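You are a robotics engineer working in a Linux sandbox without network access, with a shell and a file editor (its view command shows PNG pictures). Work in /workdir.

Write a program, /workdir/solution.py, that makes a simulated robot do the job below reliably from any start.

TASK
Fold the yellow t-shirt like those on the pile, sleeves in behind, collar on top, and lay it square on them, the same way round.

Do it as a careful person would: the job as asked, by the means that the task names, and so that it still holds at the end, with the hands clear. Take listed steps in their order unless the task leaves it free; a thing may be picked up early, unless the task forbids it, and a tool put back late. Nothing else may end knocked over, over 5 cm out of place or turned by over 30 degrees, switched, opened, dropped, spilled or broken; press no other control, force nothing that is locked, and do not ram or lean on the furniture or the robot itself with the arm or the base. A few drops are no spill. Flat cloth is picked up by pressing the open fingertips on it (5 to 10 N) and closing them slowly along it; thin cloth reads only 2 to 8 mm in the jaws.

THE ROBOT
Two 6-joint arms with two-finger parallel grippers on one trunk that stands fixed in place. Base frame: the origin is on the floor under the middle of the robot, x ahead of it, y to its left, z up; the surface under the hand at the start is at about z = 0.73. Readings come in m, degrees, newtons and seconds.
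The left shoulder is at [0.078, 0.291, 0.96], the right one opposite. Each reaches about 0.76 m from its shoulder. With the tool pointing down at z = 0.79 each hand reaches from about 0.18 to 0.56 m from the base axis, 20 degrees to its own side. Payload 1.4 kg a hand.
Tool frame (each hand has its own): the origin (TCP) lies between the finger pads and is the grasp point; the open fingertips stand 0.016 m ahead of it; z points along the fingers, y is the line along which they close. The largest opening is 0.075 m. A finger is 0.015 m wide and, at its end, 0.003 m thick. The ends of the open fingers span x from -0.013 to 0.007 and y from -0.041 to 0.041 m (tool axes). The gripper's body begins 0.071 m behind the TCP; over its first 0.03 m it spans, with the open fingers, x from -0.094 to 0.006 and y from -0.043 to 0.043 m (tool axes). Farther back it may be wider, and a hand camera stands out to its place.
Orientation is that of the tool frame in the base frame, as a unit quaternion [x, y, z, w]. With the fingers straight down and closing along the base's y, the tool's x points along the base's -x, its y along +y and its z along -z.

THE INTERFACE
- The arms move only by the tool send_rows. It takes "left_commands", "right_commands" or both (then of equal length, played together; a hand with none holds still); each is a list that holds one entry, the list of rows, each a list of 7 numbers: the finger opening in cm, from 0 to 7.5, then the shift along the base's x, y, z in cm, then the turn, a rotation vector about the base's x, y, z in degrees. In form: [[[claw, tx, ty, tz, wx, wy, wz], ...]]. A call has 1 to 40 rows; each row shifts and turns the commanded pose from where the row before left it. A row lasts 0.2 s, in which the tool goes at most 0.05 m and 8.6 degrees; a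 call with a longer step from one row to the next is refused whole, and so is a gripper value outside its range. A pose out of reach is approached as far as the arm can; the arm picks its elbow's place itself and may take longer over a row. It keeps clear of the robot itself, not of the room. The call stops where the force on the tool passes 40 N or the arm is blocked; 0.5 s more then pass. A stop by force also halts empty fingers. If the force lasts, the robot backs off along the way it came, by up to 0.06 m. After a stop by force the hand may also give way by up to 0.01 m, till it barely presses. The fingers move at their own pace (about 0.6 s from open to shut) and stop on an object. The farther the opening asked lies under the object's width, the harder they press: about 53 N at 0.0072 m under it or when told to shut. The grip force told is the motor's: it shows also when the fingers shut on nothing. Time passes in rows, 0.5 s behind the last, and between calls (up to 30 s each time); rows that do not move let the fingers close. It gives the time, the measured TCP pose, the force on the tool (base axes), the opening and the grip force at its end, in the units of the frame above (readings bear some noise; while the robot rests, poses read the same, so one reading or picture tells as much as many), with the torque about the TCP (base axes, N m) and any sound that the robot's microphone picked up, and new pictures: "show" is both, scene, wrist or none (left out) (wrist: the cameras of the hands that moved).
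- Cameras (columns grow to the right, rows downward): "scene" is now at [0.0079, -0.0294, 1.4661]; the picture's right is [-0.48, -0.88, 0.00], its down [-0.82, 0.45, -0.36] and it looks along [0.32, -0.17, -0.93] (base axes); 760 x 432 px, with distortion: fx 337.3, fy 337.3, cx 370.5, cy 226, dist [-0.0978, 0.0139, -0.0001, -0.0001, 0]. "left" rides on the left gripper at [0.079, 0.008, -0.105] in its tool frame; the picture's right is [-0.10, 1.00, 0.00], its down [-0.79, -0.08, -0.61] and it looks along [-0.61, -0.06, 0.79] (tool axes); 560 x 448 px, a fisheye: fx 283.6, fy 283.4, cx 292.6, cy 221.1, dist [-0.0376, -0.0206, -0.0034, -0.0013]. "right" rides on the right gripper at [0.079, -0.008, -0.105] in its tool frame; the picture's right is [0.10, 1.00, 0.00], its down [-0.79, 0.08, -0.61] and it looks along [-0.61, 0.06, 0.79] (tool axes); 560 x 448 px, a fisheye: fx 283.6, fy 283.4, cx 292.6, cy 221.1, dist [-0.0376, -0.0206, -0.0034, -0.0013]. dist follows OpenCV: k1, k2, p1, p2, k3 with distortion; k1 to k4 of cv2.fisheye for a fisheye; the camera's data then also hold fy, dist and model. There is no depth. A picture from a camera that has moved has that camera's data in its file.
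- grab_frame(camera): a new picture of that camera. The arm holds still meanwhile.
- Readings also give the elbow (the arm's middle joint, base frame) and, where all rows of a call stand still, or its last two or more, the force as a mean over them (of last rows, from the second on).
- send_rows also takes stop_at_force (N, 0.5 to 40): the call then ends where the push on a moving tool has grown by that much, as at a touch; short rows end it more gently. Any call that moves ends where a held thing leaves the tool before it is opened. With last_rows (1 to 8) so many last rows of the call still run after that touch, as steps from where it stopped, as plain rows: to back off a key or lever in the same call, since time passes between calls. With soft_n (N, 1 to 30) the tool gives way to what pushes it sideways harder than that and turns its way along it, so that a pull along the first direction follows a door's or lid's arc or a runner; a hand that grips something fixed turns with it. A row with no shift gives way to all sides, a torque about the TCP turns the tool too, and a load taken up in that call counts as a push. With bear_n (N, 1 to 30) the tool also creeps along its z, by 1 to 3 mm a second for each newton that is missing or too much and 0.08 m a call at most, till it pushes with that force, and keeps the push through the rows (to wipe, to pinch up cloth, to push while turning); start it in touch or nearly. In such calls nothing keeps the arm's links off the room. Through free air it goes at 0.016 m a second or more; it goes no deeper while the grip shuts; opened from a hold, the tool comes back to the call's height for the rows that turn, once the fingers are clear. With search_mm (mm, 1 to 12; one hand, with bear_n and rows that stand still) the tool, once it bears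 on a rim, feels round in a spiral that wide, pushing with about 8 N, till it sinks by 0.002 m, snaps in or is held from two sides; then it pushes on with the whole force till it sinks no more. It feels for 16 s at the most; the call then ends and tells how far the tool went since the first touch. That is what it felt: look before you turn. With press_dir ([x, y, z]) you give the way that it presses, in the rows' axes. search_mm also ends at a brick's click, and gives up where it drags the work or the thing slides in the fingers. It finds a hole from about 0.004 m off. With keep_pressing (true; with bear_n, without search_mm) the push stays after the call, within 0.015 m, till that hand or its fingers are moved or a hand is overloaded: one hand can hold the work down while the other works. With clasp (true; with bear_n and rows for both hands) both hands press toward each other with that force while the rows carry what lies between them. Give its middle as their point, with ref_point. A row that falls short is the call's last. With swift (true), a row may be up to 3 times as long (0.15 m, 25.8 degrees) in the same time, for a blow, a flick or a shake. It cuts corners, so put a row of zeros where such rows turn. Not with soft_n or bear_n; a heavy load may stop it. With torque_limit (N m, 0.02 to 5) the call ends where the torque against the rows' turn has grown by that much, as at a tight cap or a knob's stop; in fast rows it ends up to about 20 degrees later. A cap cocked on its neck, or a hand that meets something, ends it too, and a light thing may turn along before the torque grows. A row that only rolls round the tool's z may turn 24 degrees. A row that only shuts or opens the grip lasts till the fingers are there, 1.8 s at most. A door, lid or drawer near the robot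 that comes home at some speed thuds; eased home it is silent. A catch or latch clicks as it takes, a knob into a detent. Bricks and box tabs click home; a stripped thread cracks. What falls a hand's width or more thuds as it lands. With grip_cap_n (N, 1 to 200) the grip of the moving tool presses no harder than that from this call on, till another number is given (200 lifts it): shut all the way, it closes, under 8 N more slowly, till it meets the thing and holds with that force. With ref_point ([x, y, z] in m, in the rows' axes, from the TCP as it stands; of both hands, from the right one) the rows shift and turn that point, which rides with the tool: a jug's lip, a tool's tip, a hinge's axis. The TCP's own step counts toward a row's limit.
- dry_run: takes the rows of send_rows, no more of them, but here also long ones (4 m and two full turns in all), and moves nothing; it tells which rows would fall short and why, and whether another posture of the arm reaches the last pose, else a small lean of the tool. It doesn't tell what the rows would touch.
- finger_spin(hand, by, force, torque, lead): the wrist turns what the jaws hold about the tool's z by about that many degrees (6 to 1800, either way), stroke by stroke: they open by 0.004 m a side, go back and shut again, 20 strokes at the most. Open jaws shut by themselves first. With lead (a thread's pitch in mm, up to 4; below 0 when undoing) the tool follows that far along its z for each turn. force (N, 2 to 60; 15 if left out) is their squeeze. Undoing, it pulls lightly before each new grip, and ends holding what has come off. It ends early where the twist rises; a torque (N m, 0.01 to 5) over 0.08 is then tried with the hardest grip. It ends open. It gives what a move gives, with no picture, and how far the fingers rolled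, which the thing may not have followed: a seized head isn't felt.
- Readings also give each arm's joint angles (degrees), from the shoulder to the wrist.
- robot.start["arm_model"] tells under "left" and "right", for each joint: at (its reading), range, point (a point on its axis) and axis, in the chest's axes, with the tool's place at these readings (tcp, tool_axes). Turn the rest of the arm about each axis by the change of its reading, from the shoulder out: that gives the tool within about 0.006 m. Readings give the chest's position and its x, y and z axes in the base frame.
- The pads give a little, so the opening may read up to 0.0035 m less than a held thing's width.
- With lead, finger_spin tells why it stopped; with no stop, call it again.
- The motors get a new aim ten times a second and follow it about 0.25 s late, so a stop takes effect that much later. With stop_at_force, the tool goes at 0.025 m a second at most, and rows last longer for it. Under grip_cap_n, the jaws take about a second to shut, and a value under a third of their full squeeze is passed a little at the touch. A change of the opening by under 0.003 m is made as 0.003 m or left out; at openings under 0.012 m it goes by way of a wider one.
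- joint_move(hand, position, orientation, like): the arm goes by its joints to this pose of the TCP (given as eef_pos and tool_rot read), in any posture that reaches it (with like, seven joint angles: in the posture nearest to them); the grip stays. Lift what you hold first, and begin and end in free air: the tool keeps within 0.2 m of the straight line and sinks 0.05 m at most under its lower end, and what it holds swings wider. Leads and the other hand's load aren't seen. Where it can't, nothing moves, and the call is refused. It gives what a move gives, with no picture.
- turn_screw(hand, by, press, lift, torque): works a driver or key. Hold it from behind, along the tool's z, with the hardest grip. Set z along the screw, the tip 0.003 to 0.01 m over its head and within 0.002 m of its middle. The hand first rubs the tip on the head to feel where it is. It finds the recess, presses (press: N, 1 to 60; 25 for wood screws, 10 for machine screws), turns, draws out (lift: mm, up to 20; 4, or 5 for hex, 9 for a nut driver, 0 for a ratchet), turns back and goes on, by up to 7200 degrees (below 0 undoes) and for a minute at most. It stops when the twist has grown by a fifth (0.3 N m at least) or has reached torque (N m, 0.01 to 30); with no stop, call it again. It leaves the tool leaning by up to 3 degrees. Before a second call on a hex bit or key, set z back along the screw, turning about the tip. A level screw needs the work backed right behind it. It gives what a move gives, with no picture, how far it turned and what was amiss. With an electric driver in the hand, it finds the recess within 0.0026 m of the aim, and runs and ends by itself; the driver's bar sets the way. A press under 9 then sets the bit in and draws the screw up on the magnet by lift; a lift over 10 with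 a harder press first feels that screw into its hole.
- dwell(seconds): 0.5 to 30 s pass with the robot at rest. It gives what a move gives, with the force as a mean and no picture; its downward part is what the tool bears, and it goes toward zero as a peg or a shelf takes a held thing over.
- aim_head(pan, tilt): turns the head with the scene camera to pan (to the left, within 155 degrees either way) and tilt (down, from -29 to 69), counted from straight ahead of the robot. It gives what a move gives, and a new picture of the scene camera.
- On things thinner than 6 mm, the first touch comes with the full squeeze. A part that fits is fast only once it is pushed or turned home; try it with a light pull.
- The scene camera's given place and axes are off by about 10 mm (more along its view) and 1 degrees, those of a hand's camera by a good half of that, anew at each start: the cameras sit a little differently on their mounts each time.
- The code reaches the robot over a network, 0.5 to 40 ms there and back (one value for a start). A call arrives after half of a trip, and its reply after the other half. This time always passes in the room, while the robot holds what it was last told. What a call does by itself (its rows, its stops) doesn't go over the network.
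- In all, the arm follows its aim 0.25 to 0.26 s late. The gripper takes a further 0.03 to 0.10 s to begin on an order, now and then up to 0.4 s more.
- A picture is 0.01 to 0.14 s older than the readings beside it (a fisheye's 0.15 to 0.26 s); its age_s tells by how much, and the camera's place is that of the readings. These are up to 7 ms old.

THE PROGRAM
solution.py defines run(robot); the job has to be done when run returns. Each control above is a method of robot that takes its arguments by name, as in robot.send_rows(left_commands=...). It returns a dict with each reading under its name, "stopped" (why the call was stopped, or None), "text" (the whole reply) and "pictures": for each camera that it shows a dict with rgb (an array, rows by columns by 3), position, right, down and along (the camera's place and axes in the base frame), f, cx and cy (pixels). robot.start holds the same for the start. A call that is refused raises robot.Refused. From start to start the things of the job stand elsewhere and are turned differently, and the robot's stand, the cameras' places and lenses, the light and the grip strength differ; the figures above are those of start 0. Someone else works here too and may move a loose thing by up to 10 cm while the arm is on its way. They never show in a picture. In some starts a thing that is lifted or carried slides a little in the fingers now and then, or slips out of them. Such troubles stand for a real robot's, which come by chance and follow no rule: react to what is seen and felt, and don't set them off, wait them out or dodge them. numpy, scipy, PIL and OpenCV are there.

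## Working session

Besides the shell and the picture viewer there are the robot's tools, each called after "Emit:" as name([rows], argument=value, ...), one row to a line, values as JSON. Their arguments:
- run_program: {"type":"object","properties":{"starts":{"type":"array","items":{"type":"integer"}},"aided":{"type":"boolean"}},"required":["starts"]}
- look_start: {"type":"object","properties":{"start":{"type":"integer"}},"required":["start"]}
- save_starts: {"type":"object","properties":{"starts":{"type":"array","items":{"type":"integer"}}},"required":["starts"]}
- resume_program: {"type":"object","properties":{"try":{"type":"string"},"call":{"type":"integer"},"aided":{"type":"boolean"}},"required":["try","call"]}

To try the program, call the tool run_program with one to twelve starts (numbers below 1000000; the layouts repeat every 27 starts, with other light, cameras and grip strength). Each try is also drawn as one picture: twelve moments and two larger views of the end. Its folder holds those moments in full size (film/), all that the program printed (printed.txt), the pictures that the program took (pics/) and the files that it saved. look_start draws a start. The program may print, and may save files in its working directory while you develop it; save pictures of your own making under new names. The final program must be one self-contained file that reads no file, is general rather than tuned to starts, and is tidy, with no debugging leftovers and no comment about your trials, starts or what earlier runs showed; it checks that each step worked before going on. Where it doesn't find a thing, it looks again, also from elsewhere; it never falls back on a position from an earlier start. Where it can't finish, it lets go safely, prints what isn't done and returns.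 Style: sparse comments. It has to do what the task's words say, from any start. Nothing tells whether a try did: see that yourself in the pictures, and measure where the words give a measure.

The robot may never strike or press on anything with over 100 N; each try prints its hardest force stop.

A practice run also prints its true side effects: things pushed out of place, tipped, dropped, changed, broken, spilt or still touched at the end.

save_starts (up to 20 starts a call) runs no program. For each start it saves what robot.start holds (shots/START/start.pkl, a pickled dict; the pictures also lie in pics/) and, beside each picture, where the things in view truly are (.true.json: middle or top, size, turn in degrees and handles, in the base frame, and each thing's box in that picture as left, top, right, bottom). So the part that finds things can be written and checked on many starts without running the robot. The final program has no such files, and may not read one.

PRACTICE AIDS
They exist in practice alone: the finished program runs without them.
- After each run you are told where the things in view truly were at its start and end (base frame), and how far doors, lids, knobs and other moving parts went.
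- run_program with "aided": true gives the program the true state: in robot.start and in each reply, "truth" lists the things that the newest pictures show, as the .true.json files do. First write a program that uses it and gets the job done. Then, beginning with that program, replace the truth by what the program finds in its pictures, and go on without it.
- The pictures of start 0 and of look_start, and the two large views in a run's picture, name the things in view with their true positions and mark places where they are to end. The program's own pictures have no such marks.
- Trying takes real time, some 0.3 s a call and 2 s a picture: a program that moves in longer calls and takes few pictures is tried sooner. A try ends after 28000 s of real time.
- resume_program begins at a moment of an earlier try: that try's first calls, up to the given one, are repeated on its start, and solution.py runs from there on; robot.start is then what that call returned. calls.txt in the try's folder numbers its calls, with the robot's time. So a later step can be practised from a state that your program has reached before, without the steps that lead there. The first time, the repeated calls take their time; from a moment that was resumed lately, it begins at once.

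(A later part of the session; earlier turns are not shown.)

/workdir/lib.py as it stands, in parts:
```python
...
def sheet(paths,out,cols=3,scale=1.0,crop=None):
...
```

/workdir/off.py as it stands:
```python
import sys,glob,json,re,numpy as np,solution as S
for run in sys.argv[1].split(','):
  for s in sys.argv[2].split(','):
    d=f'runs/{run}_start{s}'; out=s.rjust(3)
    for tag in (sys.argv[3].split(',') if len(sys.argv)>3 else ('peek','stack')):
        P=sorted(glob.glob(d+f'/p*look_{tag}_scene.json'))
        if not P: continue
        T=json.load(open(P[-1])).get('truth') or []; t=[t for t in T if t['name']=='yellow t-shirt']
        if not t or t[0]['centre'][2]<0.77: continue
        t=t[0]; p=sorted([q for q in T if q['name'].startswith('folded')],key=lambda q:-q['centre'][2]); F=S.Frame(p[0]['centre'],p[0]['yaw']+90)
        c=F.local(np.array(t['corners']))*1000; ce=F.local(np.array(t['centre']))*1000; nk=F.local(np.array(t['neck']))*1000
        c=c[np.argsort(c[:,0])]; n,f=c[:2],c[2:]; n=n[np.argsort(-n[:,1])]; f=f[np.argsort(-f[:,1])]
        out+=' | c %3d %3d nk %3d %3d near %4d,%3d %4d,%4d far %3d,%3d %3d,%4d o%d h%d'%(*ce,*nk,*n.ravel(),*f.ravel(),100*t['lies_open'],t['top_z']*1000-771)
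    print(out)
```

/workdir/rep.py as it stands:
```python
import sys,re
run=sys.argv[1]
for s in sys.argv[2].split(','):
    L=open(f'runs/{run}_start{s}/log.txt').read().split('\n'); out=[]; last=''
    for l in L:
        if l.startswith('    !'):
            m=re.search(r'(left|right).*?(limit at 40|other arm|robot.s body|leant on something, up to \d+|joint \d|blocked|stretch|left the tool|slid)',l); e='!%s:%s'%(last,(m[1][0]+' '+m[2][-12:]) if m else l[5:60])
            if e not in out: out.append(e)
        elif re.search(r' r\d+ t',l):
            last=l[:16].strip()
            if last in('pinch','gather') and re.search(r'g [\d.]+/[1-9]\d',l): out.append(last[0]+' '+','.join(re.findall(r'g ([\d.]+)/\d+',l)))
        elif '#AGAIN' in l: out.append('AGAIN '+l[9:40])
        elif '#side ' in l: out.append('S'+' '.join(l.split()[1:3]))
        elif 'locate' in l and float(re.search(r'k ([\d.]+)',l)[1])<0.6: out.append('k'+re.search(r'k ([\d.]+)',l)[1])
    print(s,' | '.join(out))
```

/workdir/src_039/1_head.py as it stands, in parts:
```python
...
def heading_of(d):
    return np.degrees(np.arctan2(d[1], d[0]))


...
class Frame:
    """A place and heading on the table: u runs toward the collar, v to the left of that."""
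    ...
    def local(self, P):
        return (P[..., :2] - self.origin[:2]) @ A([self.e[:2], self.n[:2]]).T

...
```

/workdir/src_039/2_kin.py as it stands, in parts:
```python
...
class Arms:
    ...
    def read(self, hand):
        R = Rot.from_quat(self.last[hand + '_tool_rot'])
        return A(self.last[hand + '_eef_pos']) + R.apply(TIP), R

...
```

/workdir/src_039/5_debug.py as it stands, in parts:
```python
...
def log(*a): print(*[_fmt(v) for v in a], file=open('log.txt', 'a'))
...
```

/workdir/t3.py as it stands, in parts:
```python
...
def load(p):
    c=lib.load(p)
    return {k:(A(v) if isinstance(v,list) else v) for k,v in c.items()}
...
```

```bash
cd /workdir && ls runs/039_start0 runs/039_start0/film; python3 off.py 039 2,4,16,18,20,23,12,0,9,19,7,13; python3 rep.py 039 2,4,16,18,20,23,12,0,9,19,7,13
```

```text
runs/039_start0:
calls.txt
film
film.png
log.txt
p01_look_work_scene.json
p01_look_work_scene.png
p02_calibrate_left.json
p02_calibrate_left.png
p02_calibrate_right.json
p02_calibrate_right.png
p03_fold_side_left.json
p03_fold_side_left.png
p03_fold_side_right.json
p03_fold_side_right.png
p04_fold_side_left.json
p04_fold_side_left.png
p04_fold_side_right.json
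p04_fold_side_right.png
p05_look_fold_side_scene.json
p05_look_fold_side_scene.png
p06_fold_side_left.json
p06_fold_side_left.png
p06_fold_side_right.json
p06_fold_side_right.png
p07_fold_side_left.json
p07_fold_side_left.png
p07_fold_side_right.json
p07_fold_side_right.png
p08_look_fold_side_scene.json
p08_look_fold_side_scene.png
p09_fold_half_left.json
p09_fold_half_left.png
p09_fold_half_right.json
p09_fold_half_right.png
p10_look_fold_half_scene.json
p10_look_fold_half_scene.png
p11_push_pile_left.json
p11_push_pile_left.png
p12_look_push_pile_scene.json
p12_look_push_pile_scene.png
p13_stack_left.json
p13_stack_left.png
p13_stack_right.json
p13_stack_right.png
p14_gather_left.json
p14_gather_left.png
p14_gather_right.json
p14_gather_right.png
p15_lift_left.json
p15_lift_left.png
p15_lift_right.json
p15_lift_right.png
p15_lift_scene.json
p15_lift_scene.png
p16_look_peek_scene.json
p16_look_peek_scene.png
p17_look_stack_scene.json
p17_look_stack_scene.png
p18_look_push_pile_scene.json
p18_look_push_pile_scene.png
p19_inspect_left.json
p19_inspect_left.png
p20_look_inspect_scene.json
p20_look_inspect_scene.png
pics
printed.txt
solution.py

runs/039_start0/film:
00_0s.png
01_11s.png
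02_34s.png
03_43s.png
04_60s.png
05_79s.png
06_95s.png
07_120s.png
08_140s.png
09_153s.png
10_175s.png
11_181s.png
  2 | c  -7  -5 nk  97  -4 near  -97, 61  -81, -85 far  88, 71  96, -79 o26 h45 | c  -7  -6 nk  99 -11 near  -97, 60  -81, -86 far  95, 61  95, -86 o27 h42
  4 | c  -5  -1 nk  96  -6 near  -77, 91  -92, -89 far  80, 86  74,-104 o31 h48 | c  -6  -2 nk 100  -8 near  -78, 91  -93, -88 far  75, 93  75,-105 o33 h45
 16 | c  -8   1 nk  99  13 near  -90, 80  -93, -81 far  81, 97  95, -84 o30 h43 | c  -9   0 nk 101   9 near  -90, 80  -94, -82 far  83, 95  94, -87 o30 h42
 18 | c  -5  -2 nk  97 -10 near -100, 65  -78, -89 far  68, 92  99, -86 o28 h42 | c  -6  -3 nk 100 -12 near -100, 65  -80, -90 far  69, 90 102, -87 o30 h37
 20 | c  -5   5 nk 100  -3 near  -87, 85 -103, -61 far  84, 91  88, -86 o27 h43 | c  -6   3 nk 100 -10 near  -87, 85 -105, -60 far  87, 84  94, -86 o28 h40
 23 | c  -7   0 nk  92  -4 near  -90, 83  -82, -91 far  80, 89  90, -95 o28 h43 | c  -9  -3 nk  97 -14 near  -91, 83  -84, -92 far  86, 82  84,-108 o31 h43
 12 | c  -6 -14 nk 102 -14 near  -90, 73  -97, -86 far  81, 78  89, -98 o30 h45 | c  -6 -15 nk 105 -21 near  -91, 72  -98, -86 far  89, 74  97, -94 o31 h40
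  0 | c -11  -1 nk  65 -10 near  -96, 76  -95, -86 far  79, 86  88, -91 o28 h50 | c -13  -2 nk  66 -11 near  -99, 75  -98, -85 far  78, 84  89, -92 o30 h42
  9 | c -11  -1 nk 100   0 near  -93, 83  -96, -84 far  81, 94  84, -95 o31 h49 | c -13   0 nk 101   0 near  -94, 83  -99, -83 far  84, 94  85, -95 o32 h42
 19 | c  -9   2 nk  89   1 near  -99, 79  -94, -77 far  64,101  81, -95 o28 h48 | c  -9  -1 nk  96  -7 near  -99, 78  -98, -77 far  73, 92  82,-101 o31 h41
  7 | c  -2  -8 nk 105 -13 near  -92, 67  -79, -94 far  79, 87 100, -99 o30 h45 | c  -3 -10 nk 106 -16 near  -94, 67  -81, -93 far  81, 85 101,-101 o31 h40
 13 | c -13  -5 nk  96 -23 near -104, 72  -99, -77 far  80, 91  77,-108 o31 h41 | c -11  -5 nk  99 -25 near -105, 72  -98, -78 far  82, 89  82,-108 o32 h41
2 S-1 left | p 4.3 | S1 right | p 3.7 | p 7.7,7.8 | g 8.0,7.4
4 S1 right | p 2.8 | p 4.3 | S-1 left | p 3.7 | p 7.7,6.8 | g 7.7,8.7
16 S1 right | p 3.9 | S-1 left | p 4.1 | p 3.4 | p 7.3,7.1 | g 8.2,8.2
18 S1 right | p 2.9 | p 3.9 | S-1 left | p 3.3 | p 6.7,6.7 | g 6.3,6.1
20 S1 right | p 3.1 | S-1 left | p 3.4 | p 7.1,6.8 | g 7.8,7.5
23 S1 right | p 4.2 | p 4.0 | S-1 left | p 2.4 | p 6.6,6.8 | g 7.5,8.1
12 S-1 left | p 3.5 | p 3.8 | S1 right | p 3.8 | p 3.8 | p 7.7,6.4 | g 7.4,8.3
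0 S1 right | p 4.0 | S-1 left | p 7.5,6.6 | !gather:l limit at 40 | g 7.9,8.9
9 S1 right | p 4.2 | S-1 left | p 3.8 | p 7.6,6.8 | g 8.4,7.2
19 S-1 left | p 3.6 | p 3.7 | S1 right | p 4.4 | p 3.7 | p 7.1,6.6 | g 6.5,7.8
7 S1 right | p 3.5 | S-1 left | p 6.7,6.7 | g 7.7,8.0
13 S1 right | p 4.1 | S-1 left | p 4.7 | p 3.4 | p 7.4,6.8 | g 7.9,7.4
```

```bash
cd /workdir && cat pp.py lib.py | head -80; python3 pp.py 039 2,4,16,18,20,23,12,0,9,19,7,13 inspect_left
```

```text
import sys,glob,json,numpy as np,cv2,lib
from PIL import Image, ImageDraw
# run starts tags : top views from scene and wrist pictures, centred on the true shirt
run=sys.argv[1]; S=sys.argv[2].split(','); tags=sys.argv[3].split(',')
def norm(a):
    a=a.astype(float); return np.clip((a/np.percentile(a,98))**0.9*235,0,255).astype('u1')
n=230; cols=max(1,1850//(n*len(tags)+8)); W=Image.new('RGB',((n*len(tags)+8)*cols,n*((len(S)+cols-1)//cols))); w=0.145
for i,s in enumerate(S):
    for j,tag in enumerate(tags):
        Q=sorted(glob.glob(f'runs/{run}_start{s}/p??_{tag}.png'))
        if not Q: continue
        p=Q[-1]; c=lib.load(p[:-4]); R=[q for q in sorted(glob.glob(f'runs/{run}_start{s}/p??_look*scene.json')) if q.split('/')[-1][:3]<=p.split('/')[-1][:3]]
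        T=json.load(open(R[-1])).get('truth') or []; t=[t for t in T if t['name']=='yellow t-shirt']
        if t: m=np.array(t[0]['centre'])
        else:
            import solution as So
            c2=lib.load(R[-1][:-5]); c2={k:np.array(v) if isinstance(v,list) else v for k,v in c2.items()}; c2['position']=c2['position']+c2['eye']; m=max(So.View(c2,0.06).prints(),key=lambda f:f.origin[1]).origin+[0,0,0.06]
        if 'eye' in c: c['position']=np.array(c['position'])+c['eye']
        im=Image.fromarray(norm(lib.topview(c,z=0.74 if m[2]<0.77 else 0.785,x=(m[0]-w,m[0]+w),y=(m[1]-w,m[1]+w),res=2*w/n)))
        ImageDraw.Draw(im).text((3,3),s+' '+p.split('/')[-1][:-4].replace('look_',''),fill='red'); W.paste(im,(i%cols*(n*len(tags)+8)+j*n,i//cols*n))
W.save('v/a.png')
import numpy as np, cv2, json, pickle
from PIL import Image
def project(cam, P):
    P=np.asarray(P,float); d=P-np.asarray(cam['position'])
    x=d@np.asarray(cam['right']); y=d@np.asarray(cam['down']); z=d@np.asarray(cam['along'])
    k=cam['dist']
    if cam['model']=='fisheye':
        r=np.hypot(x,y)+1e-12; th=np.arctan2(r,z); t2=th*th
        td=th*(1+t2*(k[0]+t2*(k[1]+t2*(k[2]+t2*k[3])))); u=td*x/r; v=td*y/r; ok=th<1.2
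    else:
        zz=np.maximum(z,1e-6); a=x/zz; b=y/zz; r2=a*a+b*b; s=1+r2*(k[0]+r2*(k[1]+r2*k[4]))
        u=a*s+2*k[2]*a*b+k[3]*(r2+2*a*a); v=b*s+k[2]*(r2+2*b*b)+2*k[3]*a*b; ok=(z>0)&(r2<3.5)
    return np.where(ok,cam['f']*u+cam['cx'],-9), np.where(ok,cam['fy']*v+cam['cy'],-9)
def topview(cam,z=0.732,x=(0.1,0.8),y=(-0.5,0.7),res=0.001):
    X,Y=np.meshgrid(np.arange(x[1],x[0],-res),np.arange(y[1],y[0],-res),indexing='ij')
    u,v=project(cam,np.stack([X,Y,np.full_like(X,z)],-1))
    return cv2.remap(np.ascontiguousarray(cam['rgb']),u.astype('f4'),v.astype('f4'),cv2.INTER_CUBIC)
def grid(im,x,y,res,step=0.05):
    im=im.copy()
    for gx in np.arange(np.ceil(x[0]/step),x[1]/step)*step:
        r=int(round((x[1]-gx)/res)); im[min(r,im.shape[0]-1),::6]=(255,0,255); cv2.putText(im,'%.2f'%gx,(0,r),0,0.4,(255,0,0))
    for gy in np.arange(np.ceil(y[0]/step),y[1]/step)*step:
        c=int(round((y[1]-gy)/res)); im[::6,min(c,im.shape[1]-1)]=(255,0,255); cv2.putText(im,'%.2f'%gy,(c,12),0,0.35,(255,0,0))
    return im
def load(p):
    c=json.load(open(p+'.json')); c['rgb']=np.array(Image.open(p+'.png').convert('RGB')); return c
def ray(cam,u,v):
    p=np.array([[[u,v]]],float); K=np.array([[cam['f'],0,cam['cx']],[0,cam['fy'],cam['cy']],[0,0,1]])
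    if cam['model']=='fisheye': q=cv2.fisheye.undistortPoints(p,K,np.array(cam['dist'],float))[0,0]
    else: q=cv2.undistortPoints(p,K,np.array(cam['dist'],float))[0,0]
    d=q[0]*np.array(cam['right'])+q[1]*np.array(cam['down'])+np.array(cam['along']); return d/np.linalg.norm(d)
def sheet(paths,out,cols=3,scale=1.0,crop=None):
    from PIL import ImageDraw
    ims=[]
    for p in paths:
        im=Image.open(p).convert('RGB')
        if crop and 'scene' in p or crop and 'film' in p: im=im.crop(crop)
        im=im.resize((int(im.width*scale),int(im.height*scale)),Image.BICUBIC); ImageDraw.Draw(im).text((3,3),p.split('/')[-1],fill='red'); ims.append(im)
    w=max(i.width for i in ims);h=max(i.height for i in ims)
    W=Image.new('RGB',(w*cols,h*((len(ims)+cols-1)//cols)))
    for i,im in enumerate(ims): W.paste(im,(i%cols*w,i//cols*h))
    W.save(out)
```

View /workdir/v/a.png

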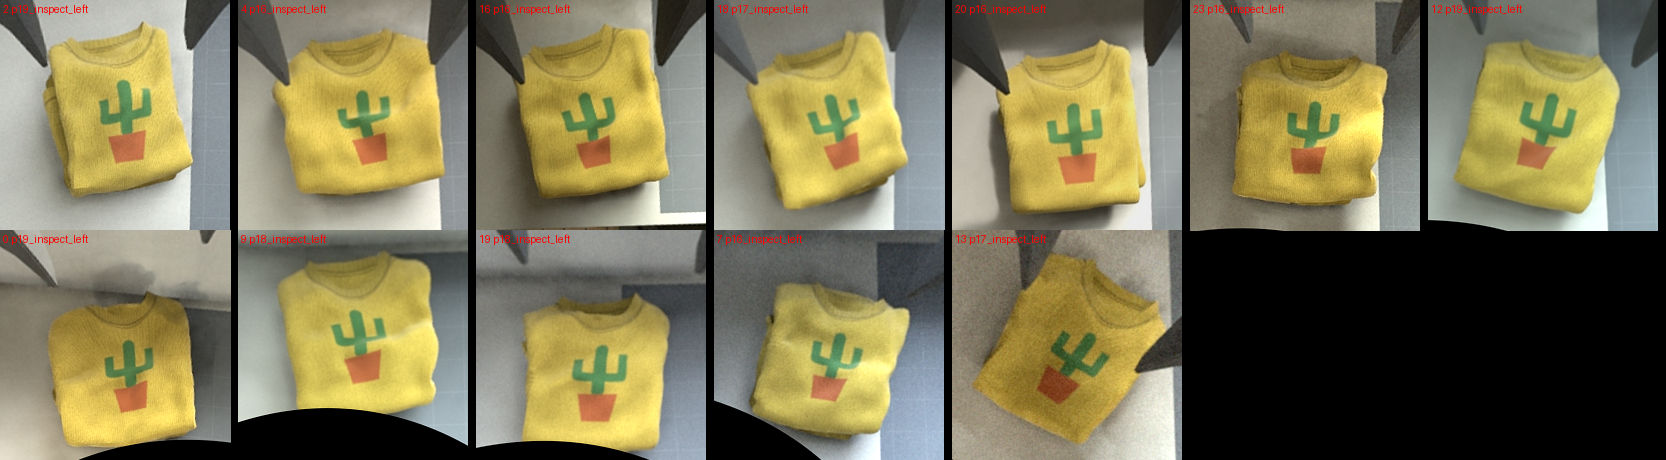

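```bash
cd /workdir && cat hs.py; python3 hs.py 039 1; ls runs | sed 's/_start.*//' | sort | uniq -c | tail -14
```

```text
import sys,glob,json,re,numpy as np,solution as S
def tt(p): return [t for t in json.load(open(p))['truth'] if t['name']=='yellow t-shirt'][0]
def fr(t):
    c=np.array(t['corners']); c=c[np.argsort(c[:,0])]; m=c[:2].mean(0); F=S.Frame(m,S.heading_of(c[2:].mean(0)-m)); q=F.local(c)*1000; a,f=q[:2],q[2:]
    return F,np.r_[a[np.argsort(-a[:,1])],f[np.argsort(-f[:,1])]]
for run in sys.argv[1].split(','):
  X=[]
  for d in sorted(glob.glob(f'runs/{run}_start*')):
    try: P=sorted(glob.glob(d+'/p*look_fold_side_scene.json')); a=tt(P[-1]); b=tt(sorted(glob.glob(d+'/p*look_fold_half_scene.json'))[-1])
    except Exception: continue
    first=int(re.findall(r'#side (\S+)',open(d+'/log.txt').read())[0])
    F,c=fr(a); G,e=fr(b); o=F.local(np.array(a['own_corners']))*1000; p=G.local(np.array(b['own_corners']))*1000
    X.append([first,c[0,1]*2,c[2,1]*2,*o[0],*o[1],*o[2],*o[3],F.local(np.array(a['neck']))[1]*1000,e[0,1]*2,e[2,1]*2,*p[0],*p[1],e[1,0]-e[0,0],G.local(np.array(b['neck']))[1]*1000])
    if len(sys.argv)>2: print(d[5:].ljust(12),' '.join('%5d'%x for x in X[-1]))
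  X=np.array(X)
  print(run.ljust(12),' '.join(n.rjust(5) for n in 'first hemW shW hLu hLv hRu hRv sRu sRv sLu sLv nk nearW farW pLu pLv pRu pRv fold nk'.split()))
  for f in (1,-1):
    Y=X[X[:,0]==f]
    if len(Y): print(('n=%d'%len(Y)).ljust(12),' '.join('%5d'%x for x in Y.mean(0))); print(' '*12,' '.join('%5d'%x for x in Y.std(0)))
039_start0       1   150   171     1    41     5    -6   299    17   285   -25     0   152   193   136    75   140   -58     0    -4
039_start12     -1   170   175    -6    32     0   -28   306    25   291   -25     4   156   205   137    48   143   -30     2     6
039_start13      1   148   158    -1    16     1     3   305    45   281   -35     5   142   207   143    46   138   -38     6    -9
039_start16      1   161   158    -6    23     4   -16   300    25   292   -35     5   156   180   149    41   135   -66    -7     6
039_start18      1   158   159    -1    19    -1   -15   285     4   273    28   -10   145   184   143    45   157   -25     3   -12
039_start19     -1   161   156    -1    23     1   -12   294    30   301   -41     6   154   202   149    45   143   -15     4     1
039_start2      -1   153   146     0    13     0   -18   288   -17   282    -5    -1   145   149   147    45   161   -14     9     0
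039_start20      1   147   157    -6    20    19     4   296    20   272   -22    -4   142   165   156    46   143   -25    -9    -9
039_start23      1   178   169    -7    42    -2   -39   294    20   289   -50     0   175   188   143    86   141   -46    -1     0
039_start4       1   159   202     0    44     4   -10   317    25   290    -9    -1   175   224   146    34   126   -53   -11    -9
039_start7       1   164   170    -3    26     5   -21   301    31   287   -22    -5   157   189   139    63   144   -24     4    -6
039_start9       1   158   181     0    21     7   -16   315    30   292    -9    -3   156   195   151    37   126   -32   -11     2
039          first  hemW   shW   hLu   hLv   hRu   hRv   sRu   sRv   sLu   sLv    nk nearW  farW   pLu   pLv   pRu   pRv  fold    nk
n=9              1   158   169    -2    28     4   -13   301    24   285   -20    -1   156   192   145    53   139   -41    -3    -4
                 0     8    13     3    10     6    12     9    10     7    21     5    11    15     5    16     9    14     6     6
n=3             -1   161   159    -3    23     0   -19   296    12   291   -23     3   152   185   144    46   149   -20     5     2
                 0     6    12     2     7     1     6     7    21     8    14     3     4    25     5     1     8     7     3     3
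     12 026
     12 027
      6 028
     12 029
     12 030
     12 031
     12 032
     12 033
     12 034
     12 035
      1 036
      1 037
      1 038
     12 039
```

```bash
cd /workdir && cat > gj.py <<'E'
import sys,glob,re
for run in sys.argv[1].split(','):
  for d in sorted(glob.glob(f'runs/{run}_start*')):
    L=open(d+'/log.txt').read().split('\n'); I=[i for i,l in enumerate(L) if l.startswith('gather')]
    if len(I)<4: continue
    loc=[L[I[0]+1],L[I[0]+2]]; out=d[5:].ljust(12)
    for k,h in enumerate('lr'):
        try:
            m=re.search(r' d \[(.*?)\] rot \[(.*?)\] k (\S+)',loc[k]); out+=' | %s dz%3s rot %-9s'%(h,m[1].split(',')[2],m[2])
            for i in I[1:4]:
                g=re.search(r'\| '+h+r' \S+ \S+ (\S+) \((\S+) (\S+) (\S+)\) e\S+ Fz (\S+)',L[i]); out+=' %s/%2s/%3s F%2s'%(g[1][2:],g[3],g[4],g[5])
        except Exception as e: out+=' ?'
    print(out,'JAM' if 'limit at' in L[I[3]+1] else '')
E
python3 gj.py 033,034,035,039; grep -h -i "hardest" runs/0{33,39}_start0/printed.txt runs/035_start19/printed.txt; cat runs/039_start0/printed.txt | tail
```

```text
033_start0   | l dz  5 rot -2,-2,4   737/16/-11 F 2 734/15/-10 F 1 725/16/-17 F 4 | r dz  1 rot -2,-1,-3  745/28/ 14 F 8 745/28/ 14 F 4 747/29/ 22 F 7 
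033_start1   | l dz  0 rot 2,-1,3    742/11/-14 F 0 739/11/-13 F 4 741/11/-21 F 5 | r dz  0 rot -2,-1,1   741/14/ 14 F 3 740/14/ 14 F 3 740/14/ 21 F 8 
033_start13  | l dz  1 rot 1,0,0     738/12/-13 F 0 736/12/-12 F 4 734/13/-20 F 5 | r dz -1 rot -5,-2,0   743/ 9/ 17 F 3 743/ 9/ 17 F 4 743/ 9/ 25 F 5 
033_start15  | l dz  1 rot 1,1,2     740/12/-13 F 2 739/12/-13 F 7 738/12/-21 F 5 | r dz  3 rot 2,0,-3    738/16/ 10 F 0 735/15/ 10 F 3 732/16/ 17 F 6 
033_start17  | l dz  1 rot 0,-2,-1   742/13/-12 F 2 738/11/-11 F 2 736/12/-18 F 6 | r dz  0 rot -5,2,0    743/14/ 14 F12 743/14/ 14 F10 746/14/ 25 F13 
033_start19  | l dz  6 rot -2,-7,1   736/18/-10 F 2 733/18/-10 F 1 727/19/-17 F 7 | r dz  0 rot -3,1,-3   743/17/ 14 F 5 744/17/ 14 F 4 745/16/ 22 F 8 
033_start2   | l dz  0 rot 1,-1,2    740/11/-13 F 1 740/11/-13 F 3 738/12/-20 F 8 | r dz -1 rot -2,1,-2   744/18/ 13 F 4 744/18/ 13 F 2 739/17/ 20 F 8 
033_start22  | l dz  2 rot -1,1,0    741/11/-12 F 3 741/11/-12 F 4 739/11/-19 F 5 | r dz  4 rot 1,-3,-1   738/27/ 11 F 1 737/27/ 11 F 6 737/28/ 19 F 5 
033_start24  | l dz -1 rot 1,0,1     741/27/-13 F 3 741/27/-13 F 5 739/28/-20 F 5 | r dz  0 rot -3,-1,-2  745/28/ 15 F 5 745/28/ 15 F 3 742/28/ 21 F 7 
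033_start26  | l dz -1 rot 3,-1,-2   741/ 4/-15 F 1 739/ 4/-15 F 4 741/ 4/-23 F 5 | r dz -1 rot -2,-2,-4  741/12/ 14 F 1 739/11/ 14 F 5 738/12/ 21 F 4 
033_start6   | l dz  0 rot 3,0,-1    742/14/-14 F 6 742/14/-14 F 4 742/15/-21 F 7 | r dz  1 rot -3,-1,-2  741/13/ 14 F 4 741/13/ 14 F 4 739/13/ 21 F 7 
033_start9   | l dz -2 rot 1,2,-1    742/17/-13 F 1 742/17/-13 F 3 741/18/-20 F 6 | r dz  3 rot 3,-2,-4   737/23/  9 F 1 734/23/  9 F 4 732/25/ 17 F 5 
034_start10  | l dz  2 rot -3,-3,-1  740/11/-10 F 2 738/11/ -9 F 1 732/11/-16 F 5 | r dz -2 rot -7,0,0    751/19/ 18 F10 753/19/ 18 F 5 753/19/ 26 F 6 
034_start11  | l dz  0 rot 0,0,1     740/11/-13 F 0 737/11/-12 F 4 736/12/-21 F 4 | r dz  4 rot 2,-4,-1   738/23/ 11 F 1 736/22/ 11 F 3 735/24/ 18 F 7 
034_start13  | l dz  1 rot 0,-1,-1   738/12/-11 F 1 736/12/-11 F 4 734/13/-19 F 6 | r dz -1 rot -4,-1,0   741/ 9/ 15 F 2 741/ 9/ 15 F 5 742/ 9/ 23 F 7 
034_start14  | l dz  0 rot 2,-2,-1   742/12/-14 F 5 742/12/-14 F 3 742/11/-22 F 8 | r dz  0 rot -2,-2,0   739/11/ 13 F 1 738/11/ 13 F 5 737/12/ 21 F 7 
034_start2   | l dz -1 rot 0,0,3     742/11/-13 F 0 739/11/-12 F 4 739/12/-20 F 6 | r dz -1 rot -3,0,-3   744/17/ 14 F 4 744/18/ 14 F 4 741/17/ 22 F 6 
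034_start21  | l dz  1 rot 1,0,-1    741/12/-13 F 4 741/12/-13 F 4 741/12/-21 F 8 | r dz  2 rot 1,-2,-1   739/16/ 12 F 0 736/16/ 12 F 5 735/17/ 20 F 8 
034_start25  | l dz  2 rot -2,-2,3   737/11/-10 F 1 734/11/ -9 F 3 732/12/-17 F 8 | r dz  1 rot -2,0,0    740/ 8/ 14 F 3 740/ 8/ 14 F 4 739/ 8/ 21 F 6 
034_start3   | l dz -1 rot 2,-2,2    741/12/-13 F 1 740/11/-13 F 4 739/12/-21 F 6 | r dz  0 rot 0,-4,0    739/14/ 12 F 2 738/14/ 12 F 2 733/15/ 19 F 7 
034_start4   | l dz -2 rot 2,-1,-2   742/11/-14 F 1 741/11/-14 F 3 741/11/-22 F 8 | r dz  2 rot 3,0,-5    738/11/ 10 F 2 737/11/ 10 F 6 737/12/ 17 F 5 
034_start5   | l dz  1 rot -2,-1,1   739/12/-10 F 1 734/11/-10 F 1 733/12/-17 F 7 | r dz  1 rot 1,-2,0    738/11/ 11 F 1 736/11/ 11 F 4 734/12/ 18 F 5 
034_start7   | l dz  6 rot -1,-2,0   735/19/-12 F 0 734/19/-11 F 5 733/20/-19 F 6 | r dz  1 rot 2,-2,-3   739/17/ 10 F 1 736/17/ 10 F 4 735/18/ 18 F 6 
034_start8   | l dz  2 rot -1,0,1    739/12/-12 F 2 736/11/-11 F 2 735/12/-19 F 7 | r dz  4 rot 1,0,-7    742/26/ 11 F11 743/27/ 11 F 3 740/27/ 18 F 8 
035_start0   | l dz  5 rot -4,-2,2   737/15/ -9 F 1 734/15/ -8 F 1 728/15/-15 F 4 | r dz -3 rot -4,-1,-2  747/28/ 15 F 9 747/28/ 15 F 4 746/28/ 23 F 7 
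035_start12  | l dz  1 rot 0,-2,-1   740/15/-12 F 2 737/14/-12 F 2 734/15/-19 F 8 | r dz  0 rot -1,0,1    741/11/ 13 F 2 740/11/ 12 F 3 742/11/ 20 F 8 
035_start13  | l dz  0 rot 0,-2,0    742/13/-12 F 1 738/12/-11 F 2 738/12/-20 F 5 | r dz -1 rot -4,-1,0   743/10/ 16 F 2 743/10/ 16 F 4 742/ 9/ 23 F 7 
035_start16  | l dz  0 rot 3,-2,-1   742/12/-14 F 0 740/12/-14 F 4 743/12/-22 F 7 | r dz  1 rot 0,-3,0    739/12/ 12 F 2 737/11/ 12 F 2 736/12/ 19 F 5 
035_start18  | l dz  1 rot -1,-2,1   741/12/-11 F 0 735/11/-10 F 2 733/12/-18 F 6 | r dz  2 rot 0,-3,-4   741/25/ 12 F 2 741/25/ 12 F 4 740/25/ 19 F 5 
035_start19  | l dz  6 rot -3,-6,-2  736/21/-10 F 0 730/20/ -9 F 2 728/20/ -9 F 1 | r dz -3 rot -1,0,-1   747/19/ 13 F 2 745/19/ 13 F 3 747/20/ 14 F 0 JAM
035_start2   | l dz -2 rot 5,-1,2    741/12/-15 F 2 741/12/-15 F 4 739/11/-23 F 7 | r dz -2 rot -4,0,-2   745/18/ 15 F 4 744/18/ 15 F 4 743/18/ 23 F 6 
035_start20  | l dz  1 rot 0,-3,0    742/11/-12 F-0 735/10/-11 F 2 731/12/-19 F 5 | r dz  0 rot -1,0,-2   742/13/ 13 F 5 742/13/ 13 F 3 739/13/ 20 F 9 
035_start23  | l dz  2 rot -2,-2,-1  739/11/-11 F 0 733/11/-10 F 1 729/12/-18 F 5 | r dz  1 rot 0,0,0     740/14/ 12 F 1 739/14/ 12 F 4 738/15/ 19 F 7 
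035_start4   | l dz  1 rot 3,0,-1    742/12/-14 F 4 742/12/-14 F 4 741/12/-22 F 8 | r dz  2 rot -1,0,-6   740/12/ 13 F 1 740/12/ 12 F 4 736/12/ 20 F 6 
035_start7   | l dz  2 rot 0,-3,1    737/16/-12 F 1 735/16/-11 F 2 733/17/-19 F 6 | r dz  1 rot 1,-3,-3   739/17/ 11 F 1 736/16/ 11 F 4 736/17/ 19 F 6 
035_start9   | l dz -1 rot 2,2,-1    743/11/-13 F 2 741/11/-13 F 3 740/11/-20 F 6 | r dz  4 rot 2,-2,-4   736/27/ 10 F 0 734/27/ 10 F 9 732/28/ 18 F 6 
039_start0   | l dz  6 rot -4,-2,4   735/23/ -9 F 1 730/22/ -8 F 1 727/23/ -6 F 3 | r dz  0 rot -3,0,-3   745/28/ 15 F12 746/28/ 15 F 5 743/28/ 13 F 1 JAM
039_start12  | l dz  2 rot -2,-3,-1  741/14/-10 F 0 736/13/ -9 F 2 735/14/-17 F 5 | r dz  1 rot -1,-2,0   741/11/ 13 F 3 741/11/ 13 F 4 742/12/ 21 F 6 
039_start13  | l dz  1 rot 0,-2,-1   738/12/-12 F 1 736/12/-11 F 4 735/13/-20 F 6 | r dz -1 rot -5,-1,-1  742/ 9/ 16 F 4 742/ 9/ 16 F 2 742/ 9/ 23 F 9 
039_start16  | l dz  0 rot 2,-1,-1   741/12/-14 F 2 739/12/-13 F 4 739/12/-21 F 6 | r dz  2 rot 0,-3,0    738/11/ 12 F 1 737/11/ 12 F 3 736/12/ 20 F 7 
039_start18  | l dz  1 rot -1,-2,0   739/11/-11 F 0 736/11/-11 F 4 736/12/-19 F 5 | r dz  0 rot 0,-1,-3   741/23/ 12 F 3 741/23/ 12 F 3 739/24/ 19 F 7 
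039_start19  | l dz  6 rot -2,-2,0   734/20/-11 F 1 730/19/-10 F 2 726/21/-18 F 6 | r dz -1 rot -4,0,-3   745/21/ 16 F 8 746/21/ 16 F 3 745/21/ 23 F 8 
039_start2   | l dz -1 rot 2,-2,1    741/11/-14 F 2 740/11/-14 F 5 739/12/-21 F 5 | r dz -2 rot -1,2,-2   745/17/ 13 F 3 744/17/ 13 F 3 748/18/ 21 F 8 
039_start20  | l dz  1 rot -2,-3,0   740/11/-10 F 1 736/11/ -9 F 2 731/11/-17 F 4 | r dz -1 rot -1,0,-3   741/14/ 13 F 1 740/14/ 13 F 4 740/14/ 21 F 7 
039_start23  | l dz  4 rot -1,-2,2   739/11/-11 F 1 735/11/-10 F 1 730/11/-17 F 5 | r dz  0 rot -2,0,-2   741/14/ 13 F 1 740/14/ 13 F 5 740/15/ 21 F 4 
039_start4   | l dz -1 rot 2,0,-2    744/12/-13 F 1 741/11/-12 F 2 741/11/-21 F 8 | r dz  2 rot 2,0,-5    739/11/ 11 F 1 738/11/ 10 F 6 736/12/ 18 F 5 
039_start7   | l dz  5 rot -1,-4,0   736/16/-11 F 0 735/16/-11 F 4 733/17/-19 F 5 | r dz  2 rot 2,-1,-2   738/15/ 10 F 1 736/15/ 10 F 5 734/17/ 18 F 6 
039_start9   | l dz -1 rot 2,1,0     742/17/-14 F 3 742/18/-14 F 4 742/18/-22 F 7 | r dz  1 rot 1,-1,-4   740/22/ 11 F 1 736/21/ 11 F 1 733/22/ 18 F 7 
```

```bash
cd /workdir && for r in 033 034 035; do echo $r; python3 off.py $r $(ls -d runs/${r}_start* | sed 's/.*start//' | paste -sd,) stack; done; grep -h "^variant" runs/035_start*/log.txt
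```

```text
033
  0 | c -12   1 nk  81   2 near -110, 72  -79, -91 far  48, 99  78, -82 o28 h51
  1 | c  -7  15 nk 105   5 near  -91, 99  -94, -70 far  76,107  89, -78 o30 h44
 13 | c -15   6 nk  84  -1 near  -91, 87 -105, -67 far  78, 91  62, -92 o28 h47
 15 | c  -8   0 nk  97   7 near  -82, 93  -88, -85 far  88, 92  86, -84 o31 h46
 17 | c  -7   7 nk  95  -3 near  -75,101 -103, -71 far  99, 76  78, -86 o30 h41
 19 | c  -8  12 nk  94   4 near  -83, 96 -106, -58 far  73, 95  95, -61 o28 h49
  2 | c -15  12 nk  73  12 near  -84, 95 -102, -59 far  92, 65  72, -70 o26 h49
 22 | c  -6   9 nk  92  14 near  -83, 99  -92, -79 far  79,103  74, -87 o30 h41
 24 | c  -9  15 nk  94  14 near  -92, 97  -97, -56 far  76, 99  74, -77 o28 h51
 26 | c  -9   9 nk  94   1 near  -91, 87  -85, -68 far  81, 96  87, -74 o28 h45
  6 | c -13   6 nk  91  10 near  -89, 93  -95, -63 far  78, 95  76, -95 o28 h52
  9 | c -11  -6 nk  95  -1 near  -94, 71  -77, -95 far  76, 92  87, -87 o31 h46
034
 10 | c  -6  14 nk 103  -8 near  -87,109  -93, -65 far  87, 95  87, -84 o32 h38
 11 | c  -9  -3 nk  93  -8 near  -94, 76  -76, -86 far  73, 84  92, -94 o30 h41
 13 | c -12   0 nk  92 -33 near  -80, 92 -102, -61 far  89, 80  96, -82 o30 h41
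 14 | c -11  -6 nk  98 -26 near -102, 74  -98, -81 far  85, 84 107, -77 o31 h40
  2 | c -11  10 nk  87  29 near  -99, 90  -80, -70 far  79, 93  97, -47 o28 h43
 21 | c -13   5 nk  98   6 near  -99, 92 -102, -75 far  81,102  78, -98 o33 h40
 25 | c -19   2 nk  85 -25 near  -89, 93 -110, -68 far  94, 65  55,-102 o28 h41
  3 | c  -5  -3 nk 102  -9 near  -97, 68  -78, -93 far  72,103  85,-102 o32 h45
  4 | c -20 -23 nk  90 -17 near  -88, 39 -105, -89 far  75, 80  79,-109 o30 h43
  5 | c -14   0 nk 103  -8 near -107, 86  -92, -91 far  76, 94 100, -93 o34 h38
  7 | c  -8 -13 nk 101 -29 near -101, 66  -74,-107 far  66, 90  94,-112 o33 h37
  8 | c -13   1 nk  96  11 near  -99, 86  -99, -88 far  77,106  77,-100 o34 h39
035
  0 | c -13 -10 nk  98 -12 near  -89, 75 -109, -70 far  85, 72  86, -96 o30 h39
 12 | c  -8 -11 nk  84 -22 near  -79, 75 -101, -79 far 101, 46  76,-100 o27 h39
 13 | c  -8  -8 nk  98 -34 near  -93, 72  -98, -87 far  79, 80  87,-109 o31 h40
 16 | c  -4   3 nk  96  14 near  -93, 77  -88, -73 far  75, 97  87, -98 o28 h40
 18 | c  -7  -5 nk  97 -17 near  -85, 82  -91, -83 far  84, 77  86,-102 o28 h40
 19 | c -24  -6 nk  88 -20 near  -95, 77 -116, -61 far  83, 58  78, -95 o28 h46
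  2 | c -11  -1 nk  92  -6 near  -92, 87  -96, -74 far  78, 86  87, -92 o28 h38
 20 | c  -3  -1 nk  92 -21 near  -95, 73  -84, -78 far  75, 92  80,-105 o28 h36
 23 | c  -9   0 nk 103   0 near -113, 68  -86, -87 far  69,100 109, -84 o34 h36
  4 | c -14   9 nk  97   1 near  -85,110 -105, -67 far  74,111  69,-110 o33 h43
  7 | c  -7  -4 nk  98 -18 near  -91, 73  -85, -88 far  82, 76  91, -94 o30 h43
  9 | c -13  -6 nk  92  -6 near -103, 70  -91, -99 far  70, 95  84,-102 o32 h40
variant {'inner': 0.04, 'deepest': 0.06}
variant {'inner': 0.04, 'deepest': 0.06, 'opening': 5.2}
variant {'opening': 5.2}
variant {'opening': 5.2}
variant {'inner': 0.04, 'deepest': 0.06}
variant {'inner': 0.04, 'deepest': 0.06, 'opening': 5.2}
variant {'inner': 0.04, 'deepest': 0.06}
variant {'inner': 0.04, 'deepest': 0.06, 'opening': 5.2}
variant {}
variant {'inner': 0.04, 'deepest': 0.06, 'opening': 5.2}
variant {'inner': 0.04, 'deepest': 0.06}
variant {'opening': 5.2}
```

```bash
cd /workdir && python3 -c "
import lib
d='runs/039_start0/'
lib.sheet([d+'p15_lift_left.png',d+'p15_lift_right.png',d+'p15_lift_scene.png',d+'p16_look_peek_scene.png',d+'film/08_140s.png',d+'film/09_153s.png'],'v/a.png',3,0.9)"
```

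```text
(no output)
```

View /workdir/v/a.png

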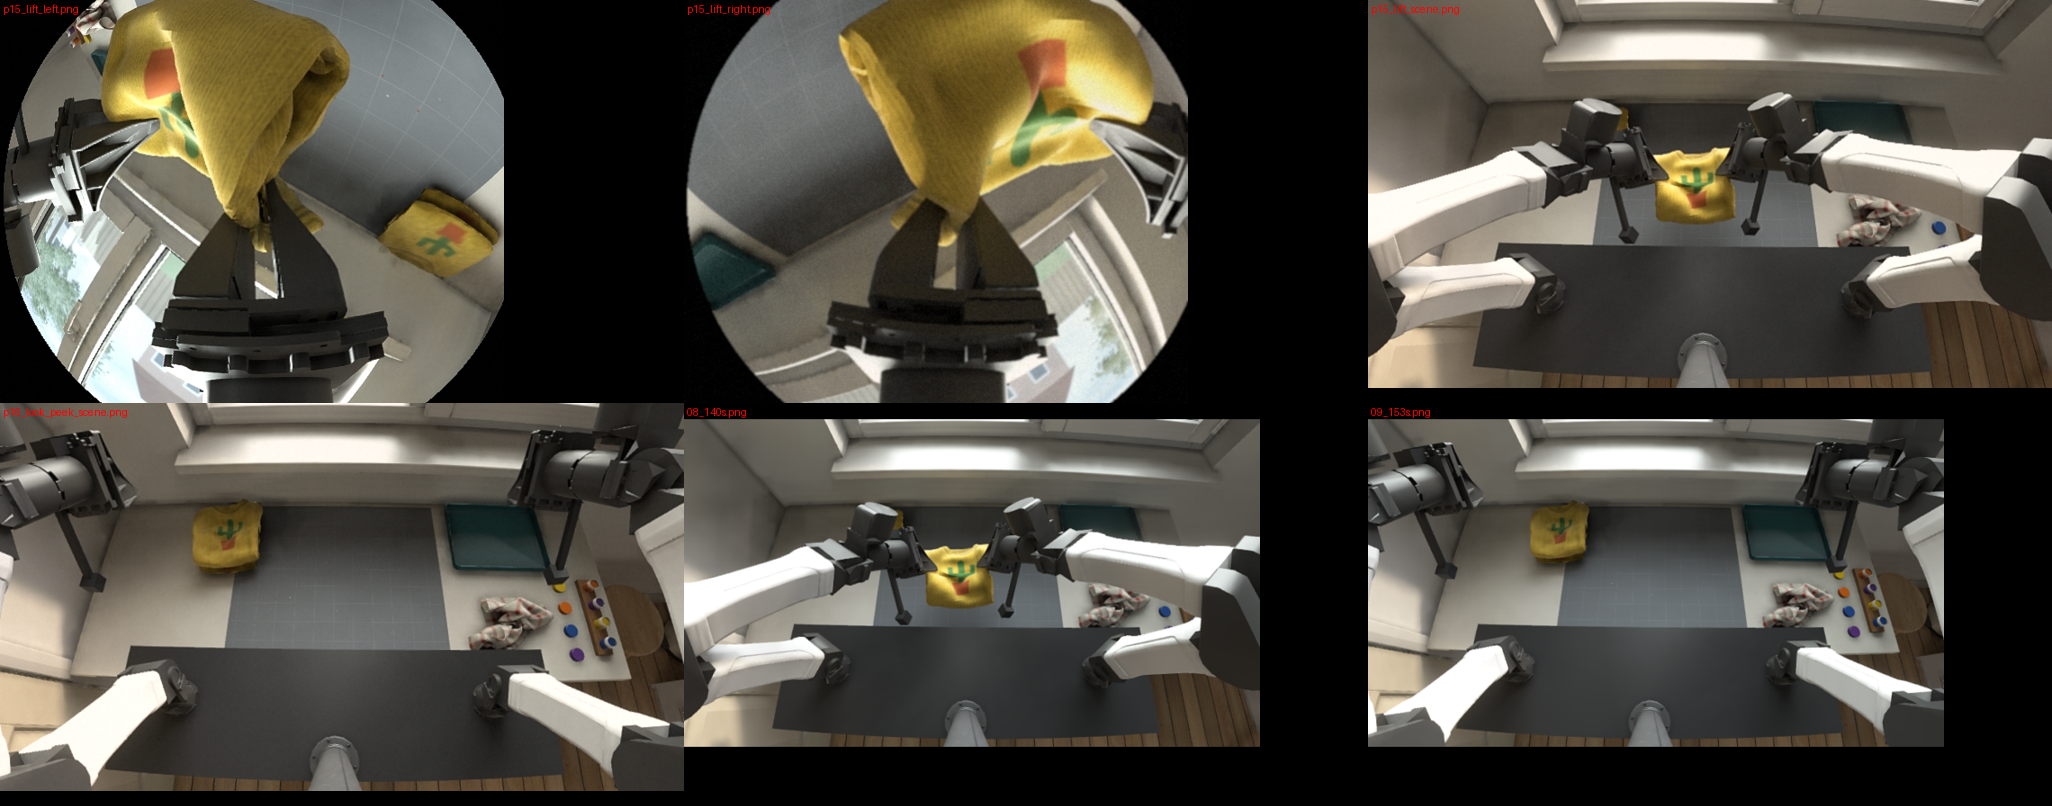

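```bash
cd /workdir && cat > dr.py <<'E'
import sys,glob,json,re,numpy as np,solution as S
for run in sys.argv[1].split(','):
  for d in sorted(glob.glob(f'runs/{run}_start*')):
    try:
        p=sorted(glob.glob(d+'/p*_lift_scene.json'))[-1]; t=[t for t in json.load(open(p))['truth'] if t['name']=='yellow t-shirt'][0]
        W={h:json.load(open(p.replace('scene',h))) for h in S.SIDE}
    except Exception as e: print(d,e); continue
    g={h:np.array(W[h]['tip'])+W[h]['drift'] for h in W}; m=(g['left']+g['right'])/2; F=S.Frame(m,S.heading_of(g['left']-g['right'])-90)
    def f(P):
        P=np.array(P); return np.r_[F.local(P),P[2]-m[2] if len(P)>2 else 0]*1000
    c=sorted([f(c) for c in t['corners']],key=lambda c:c[0])
    print(d[5:].ljust(12),'neck',f(t['neck']).round(),'corners',*[q.round() for q in c],'centre',f(t['centre']).round(), 'size',t.get('size'))
print(t.keys())
E
python3 dr.py 039
```

```text
039_start0   neck [ 78.  10. -44.] corners [-86.  84. -15.] [-77. -78. -30.] [ 51. 109. -14.] [ 83. -76. -28.] centre [-15.   8. -12.] size None
039_start12  neck [ 81.  14. -43.] corners [-93.  86. -35.] [-84. -71. -46.] [ 64. 102. -10.] [ 82. -60. -25.] centre [-17.   8. -19.] size None
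039_start13  neck [ 96.   6. -34.] corners [-94.  82. -38.] [-74. -63. -59.] [ 68. 112.   1.] [108. -45. -29.] centre [ -6.  14. -23.] size None
039_start16  neck [ 69.   4. -30.] corners [-105.   67.  -33.] [-98. -94. -42.] [60. 74.  1.] [ 67. -86.  -1.] centre [-31.  -9. -20.] size None
039_start18  neck [ 89.   0. -31.] corners [-106.   68.  -15.] [-65. -80. -35.] [ 60. 101.  -7.] [ 85. -74. -18.] centre [-12.   8. -15.] size None
039_start19  neck [ 82.  11. -43.] corners [-96.  91. -20.] [-88. -60. -56.] [ 60. 109. -14.] [ 71. -71. -21.] centre [-15.  15. -24.] size None
039_start2   neck [ 65.  -8. -33.] corners [-114.   47.  -43.] [-80. -95. -44.] [59. 69. -6.] [ 67. -81. -21.] centre [-29. -14. -22.] size None
039_start20  neck [ 77. -10. -29.] corners [-113.  -71.  -41.] [-92.  72. -26.] [69. 70.  2.] [ 76. -85. -13.] centre [-23.  -6. -17.] size None
039_start23  neck [ 71.   3. -34.] corners [-100.  -83.  -39.] [-99.  92. -16.] [ 51. -90. -15.] [58. 93. -7.] centre [-31.   6. -12.] size None
039_start4   neck [ 92.   5. -43.] corners [-75. -80. -37.] [-62.  95. -40.] [ 73. -91. -12.] [ 85.  85. -15.] centre [ -4.   7. -21.] size None
039_start7   neck [106.  -6. -34.] corners [-83.  57. -38.] [-50. -95. -36.] [84. 87.  7.] [103. -90. -17.] centre [  5.  -7. -16.] size None
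039_start9   neck [ 86. -11. -37.] corners [-85.  67. -51.] [-74. -90. -59.] [  67. -104.  -21.] [ 69.  80. -18.] centre [-12. -10. -25.] size None
dict_keys(['name', 'centre', 'corners', 'top_z', 'own_corners', 'lies_open', 'neck'])
```

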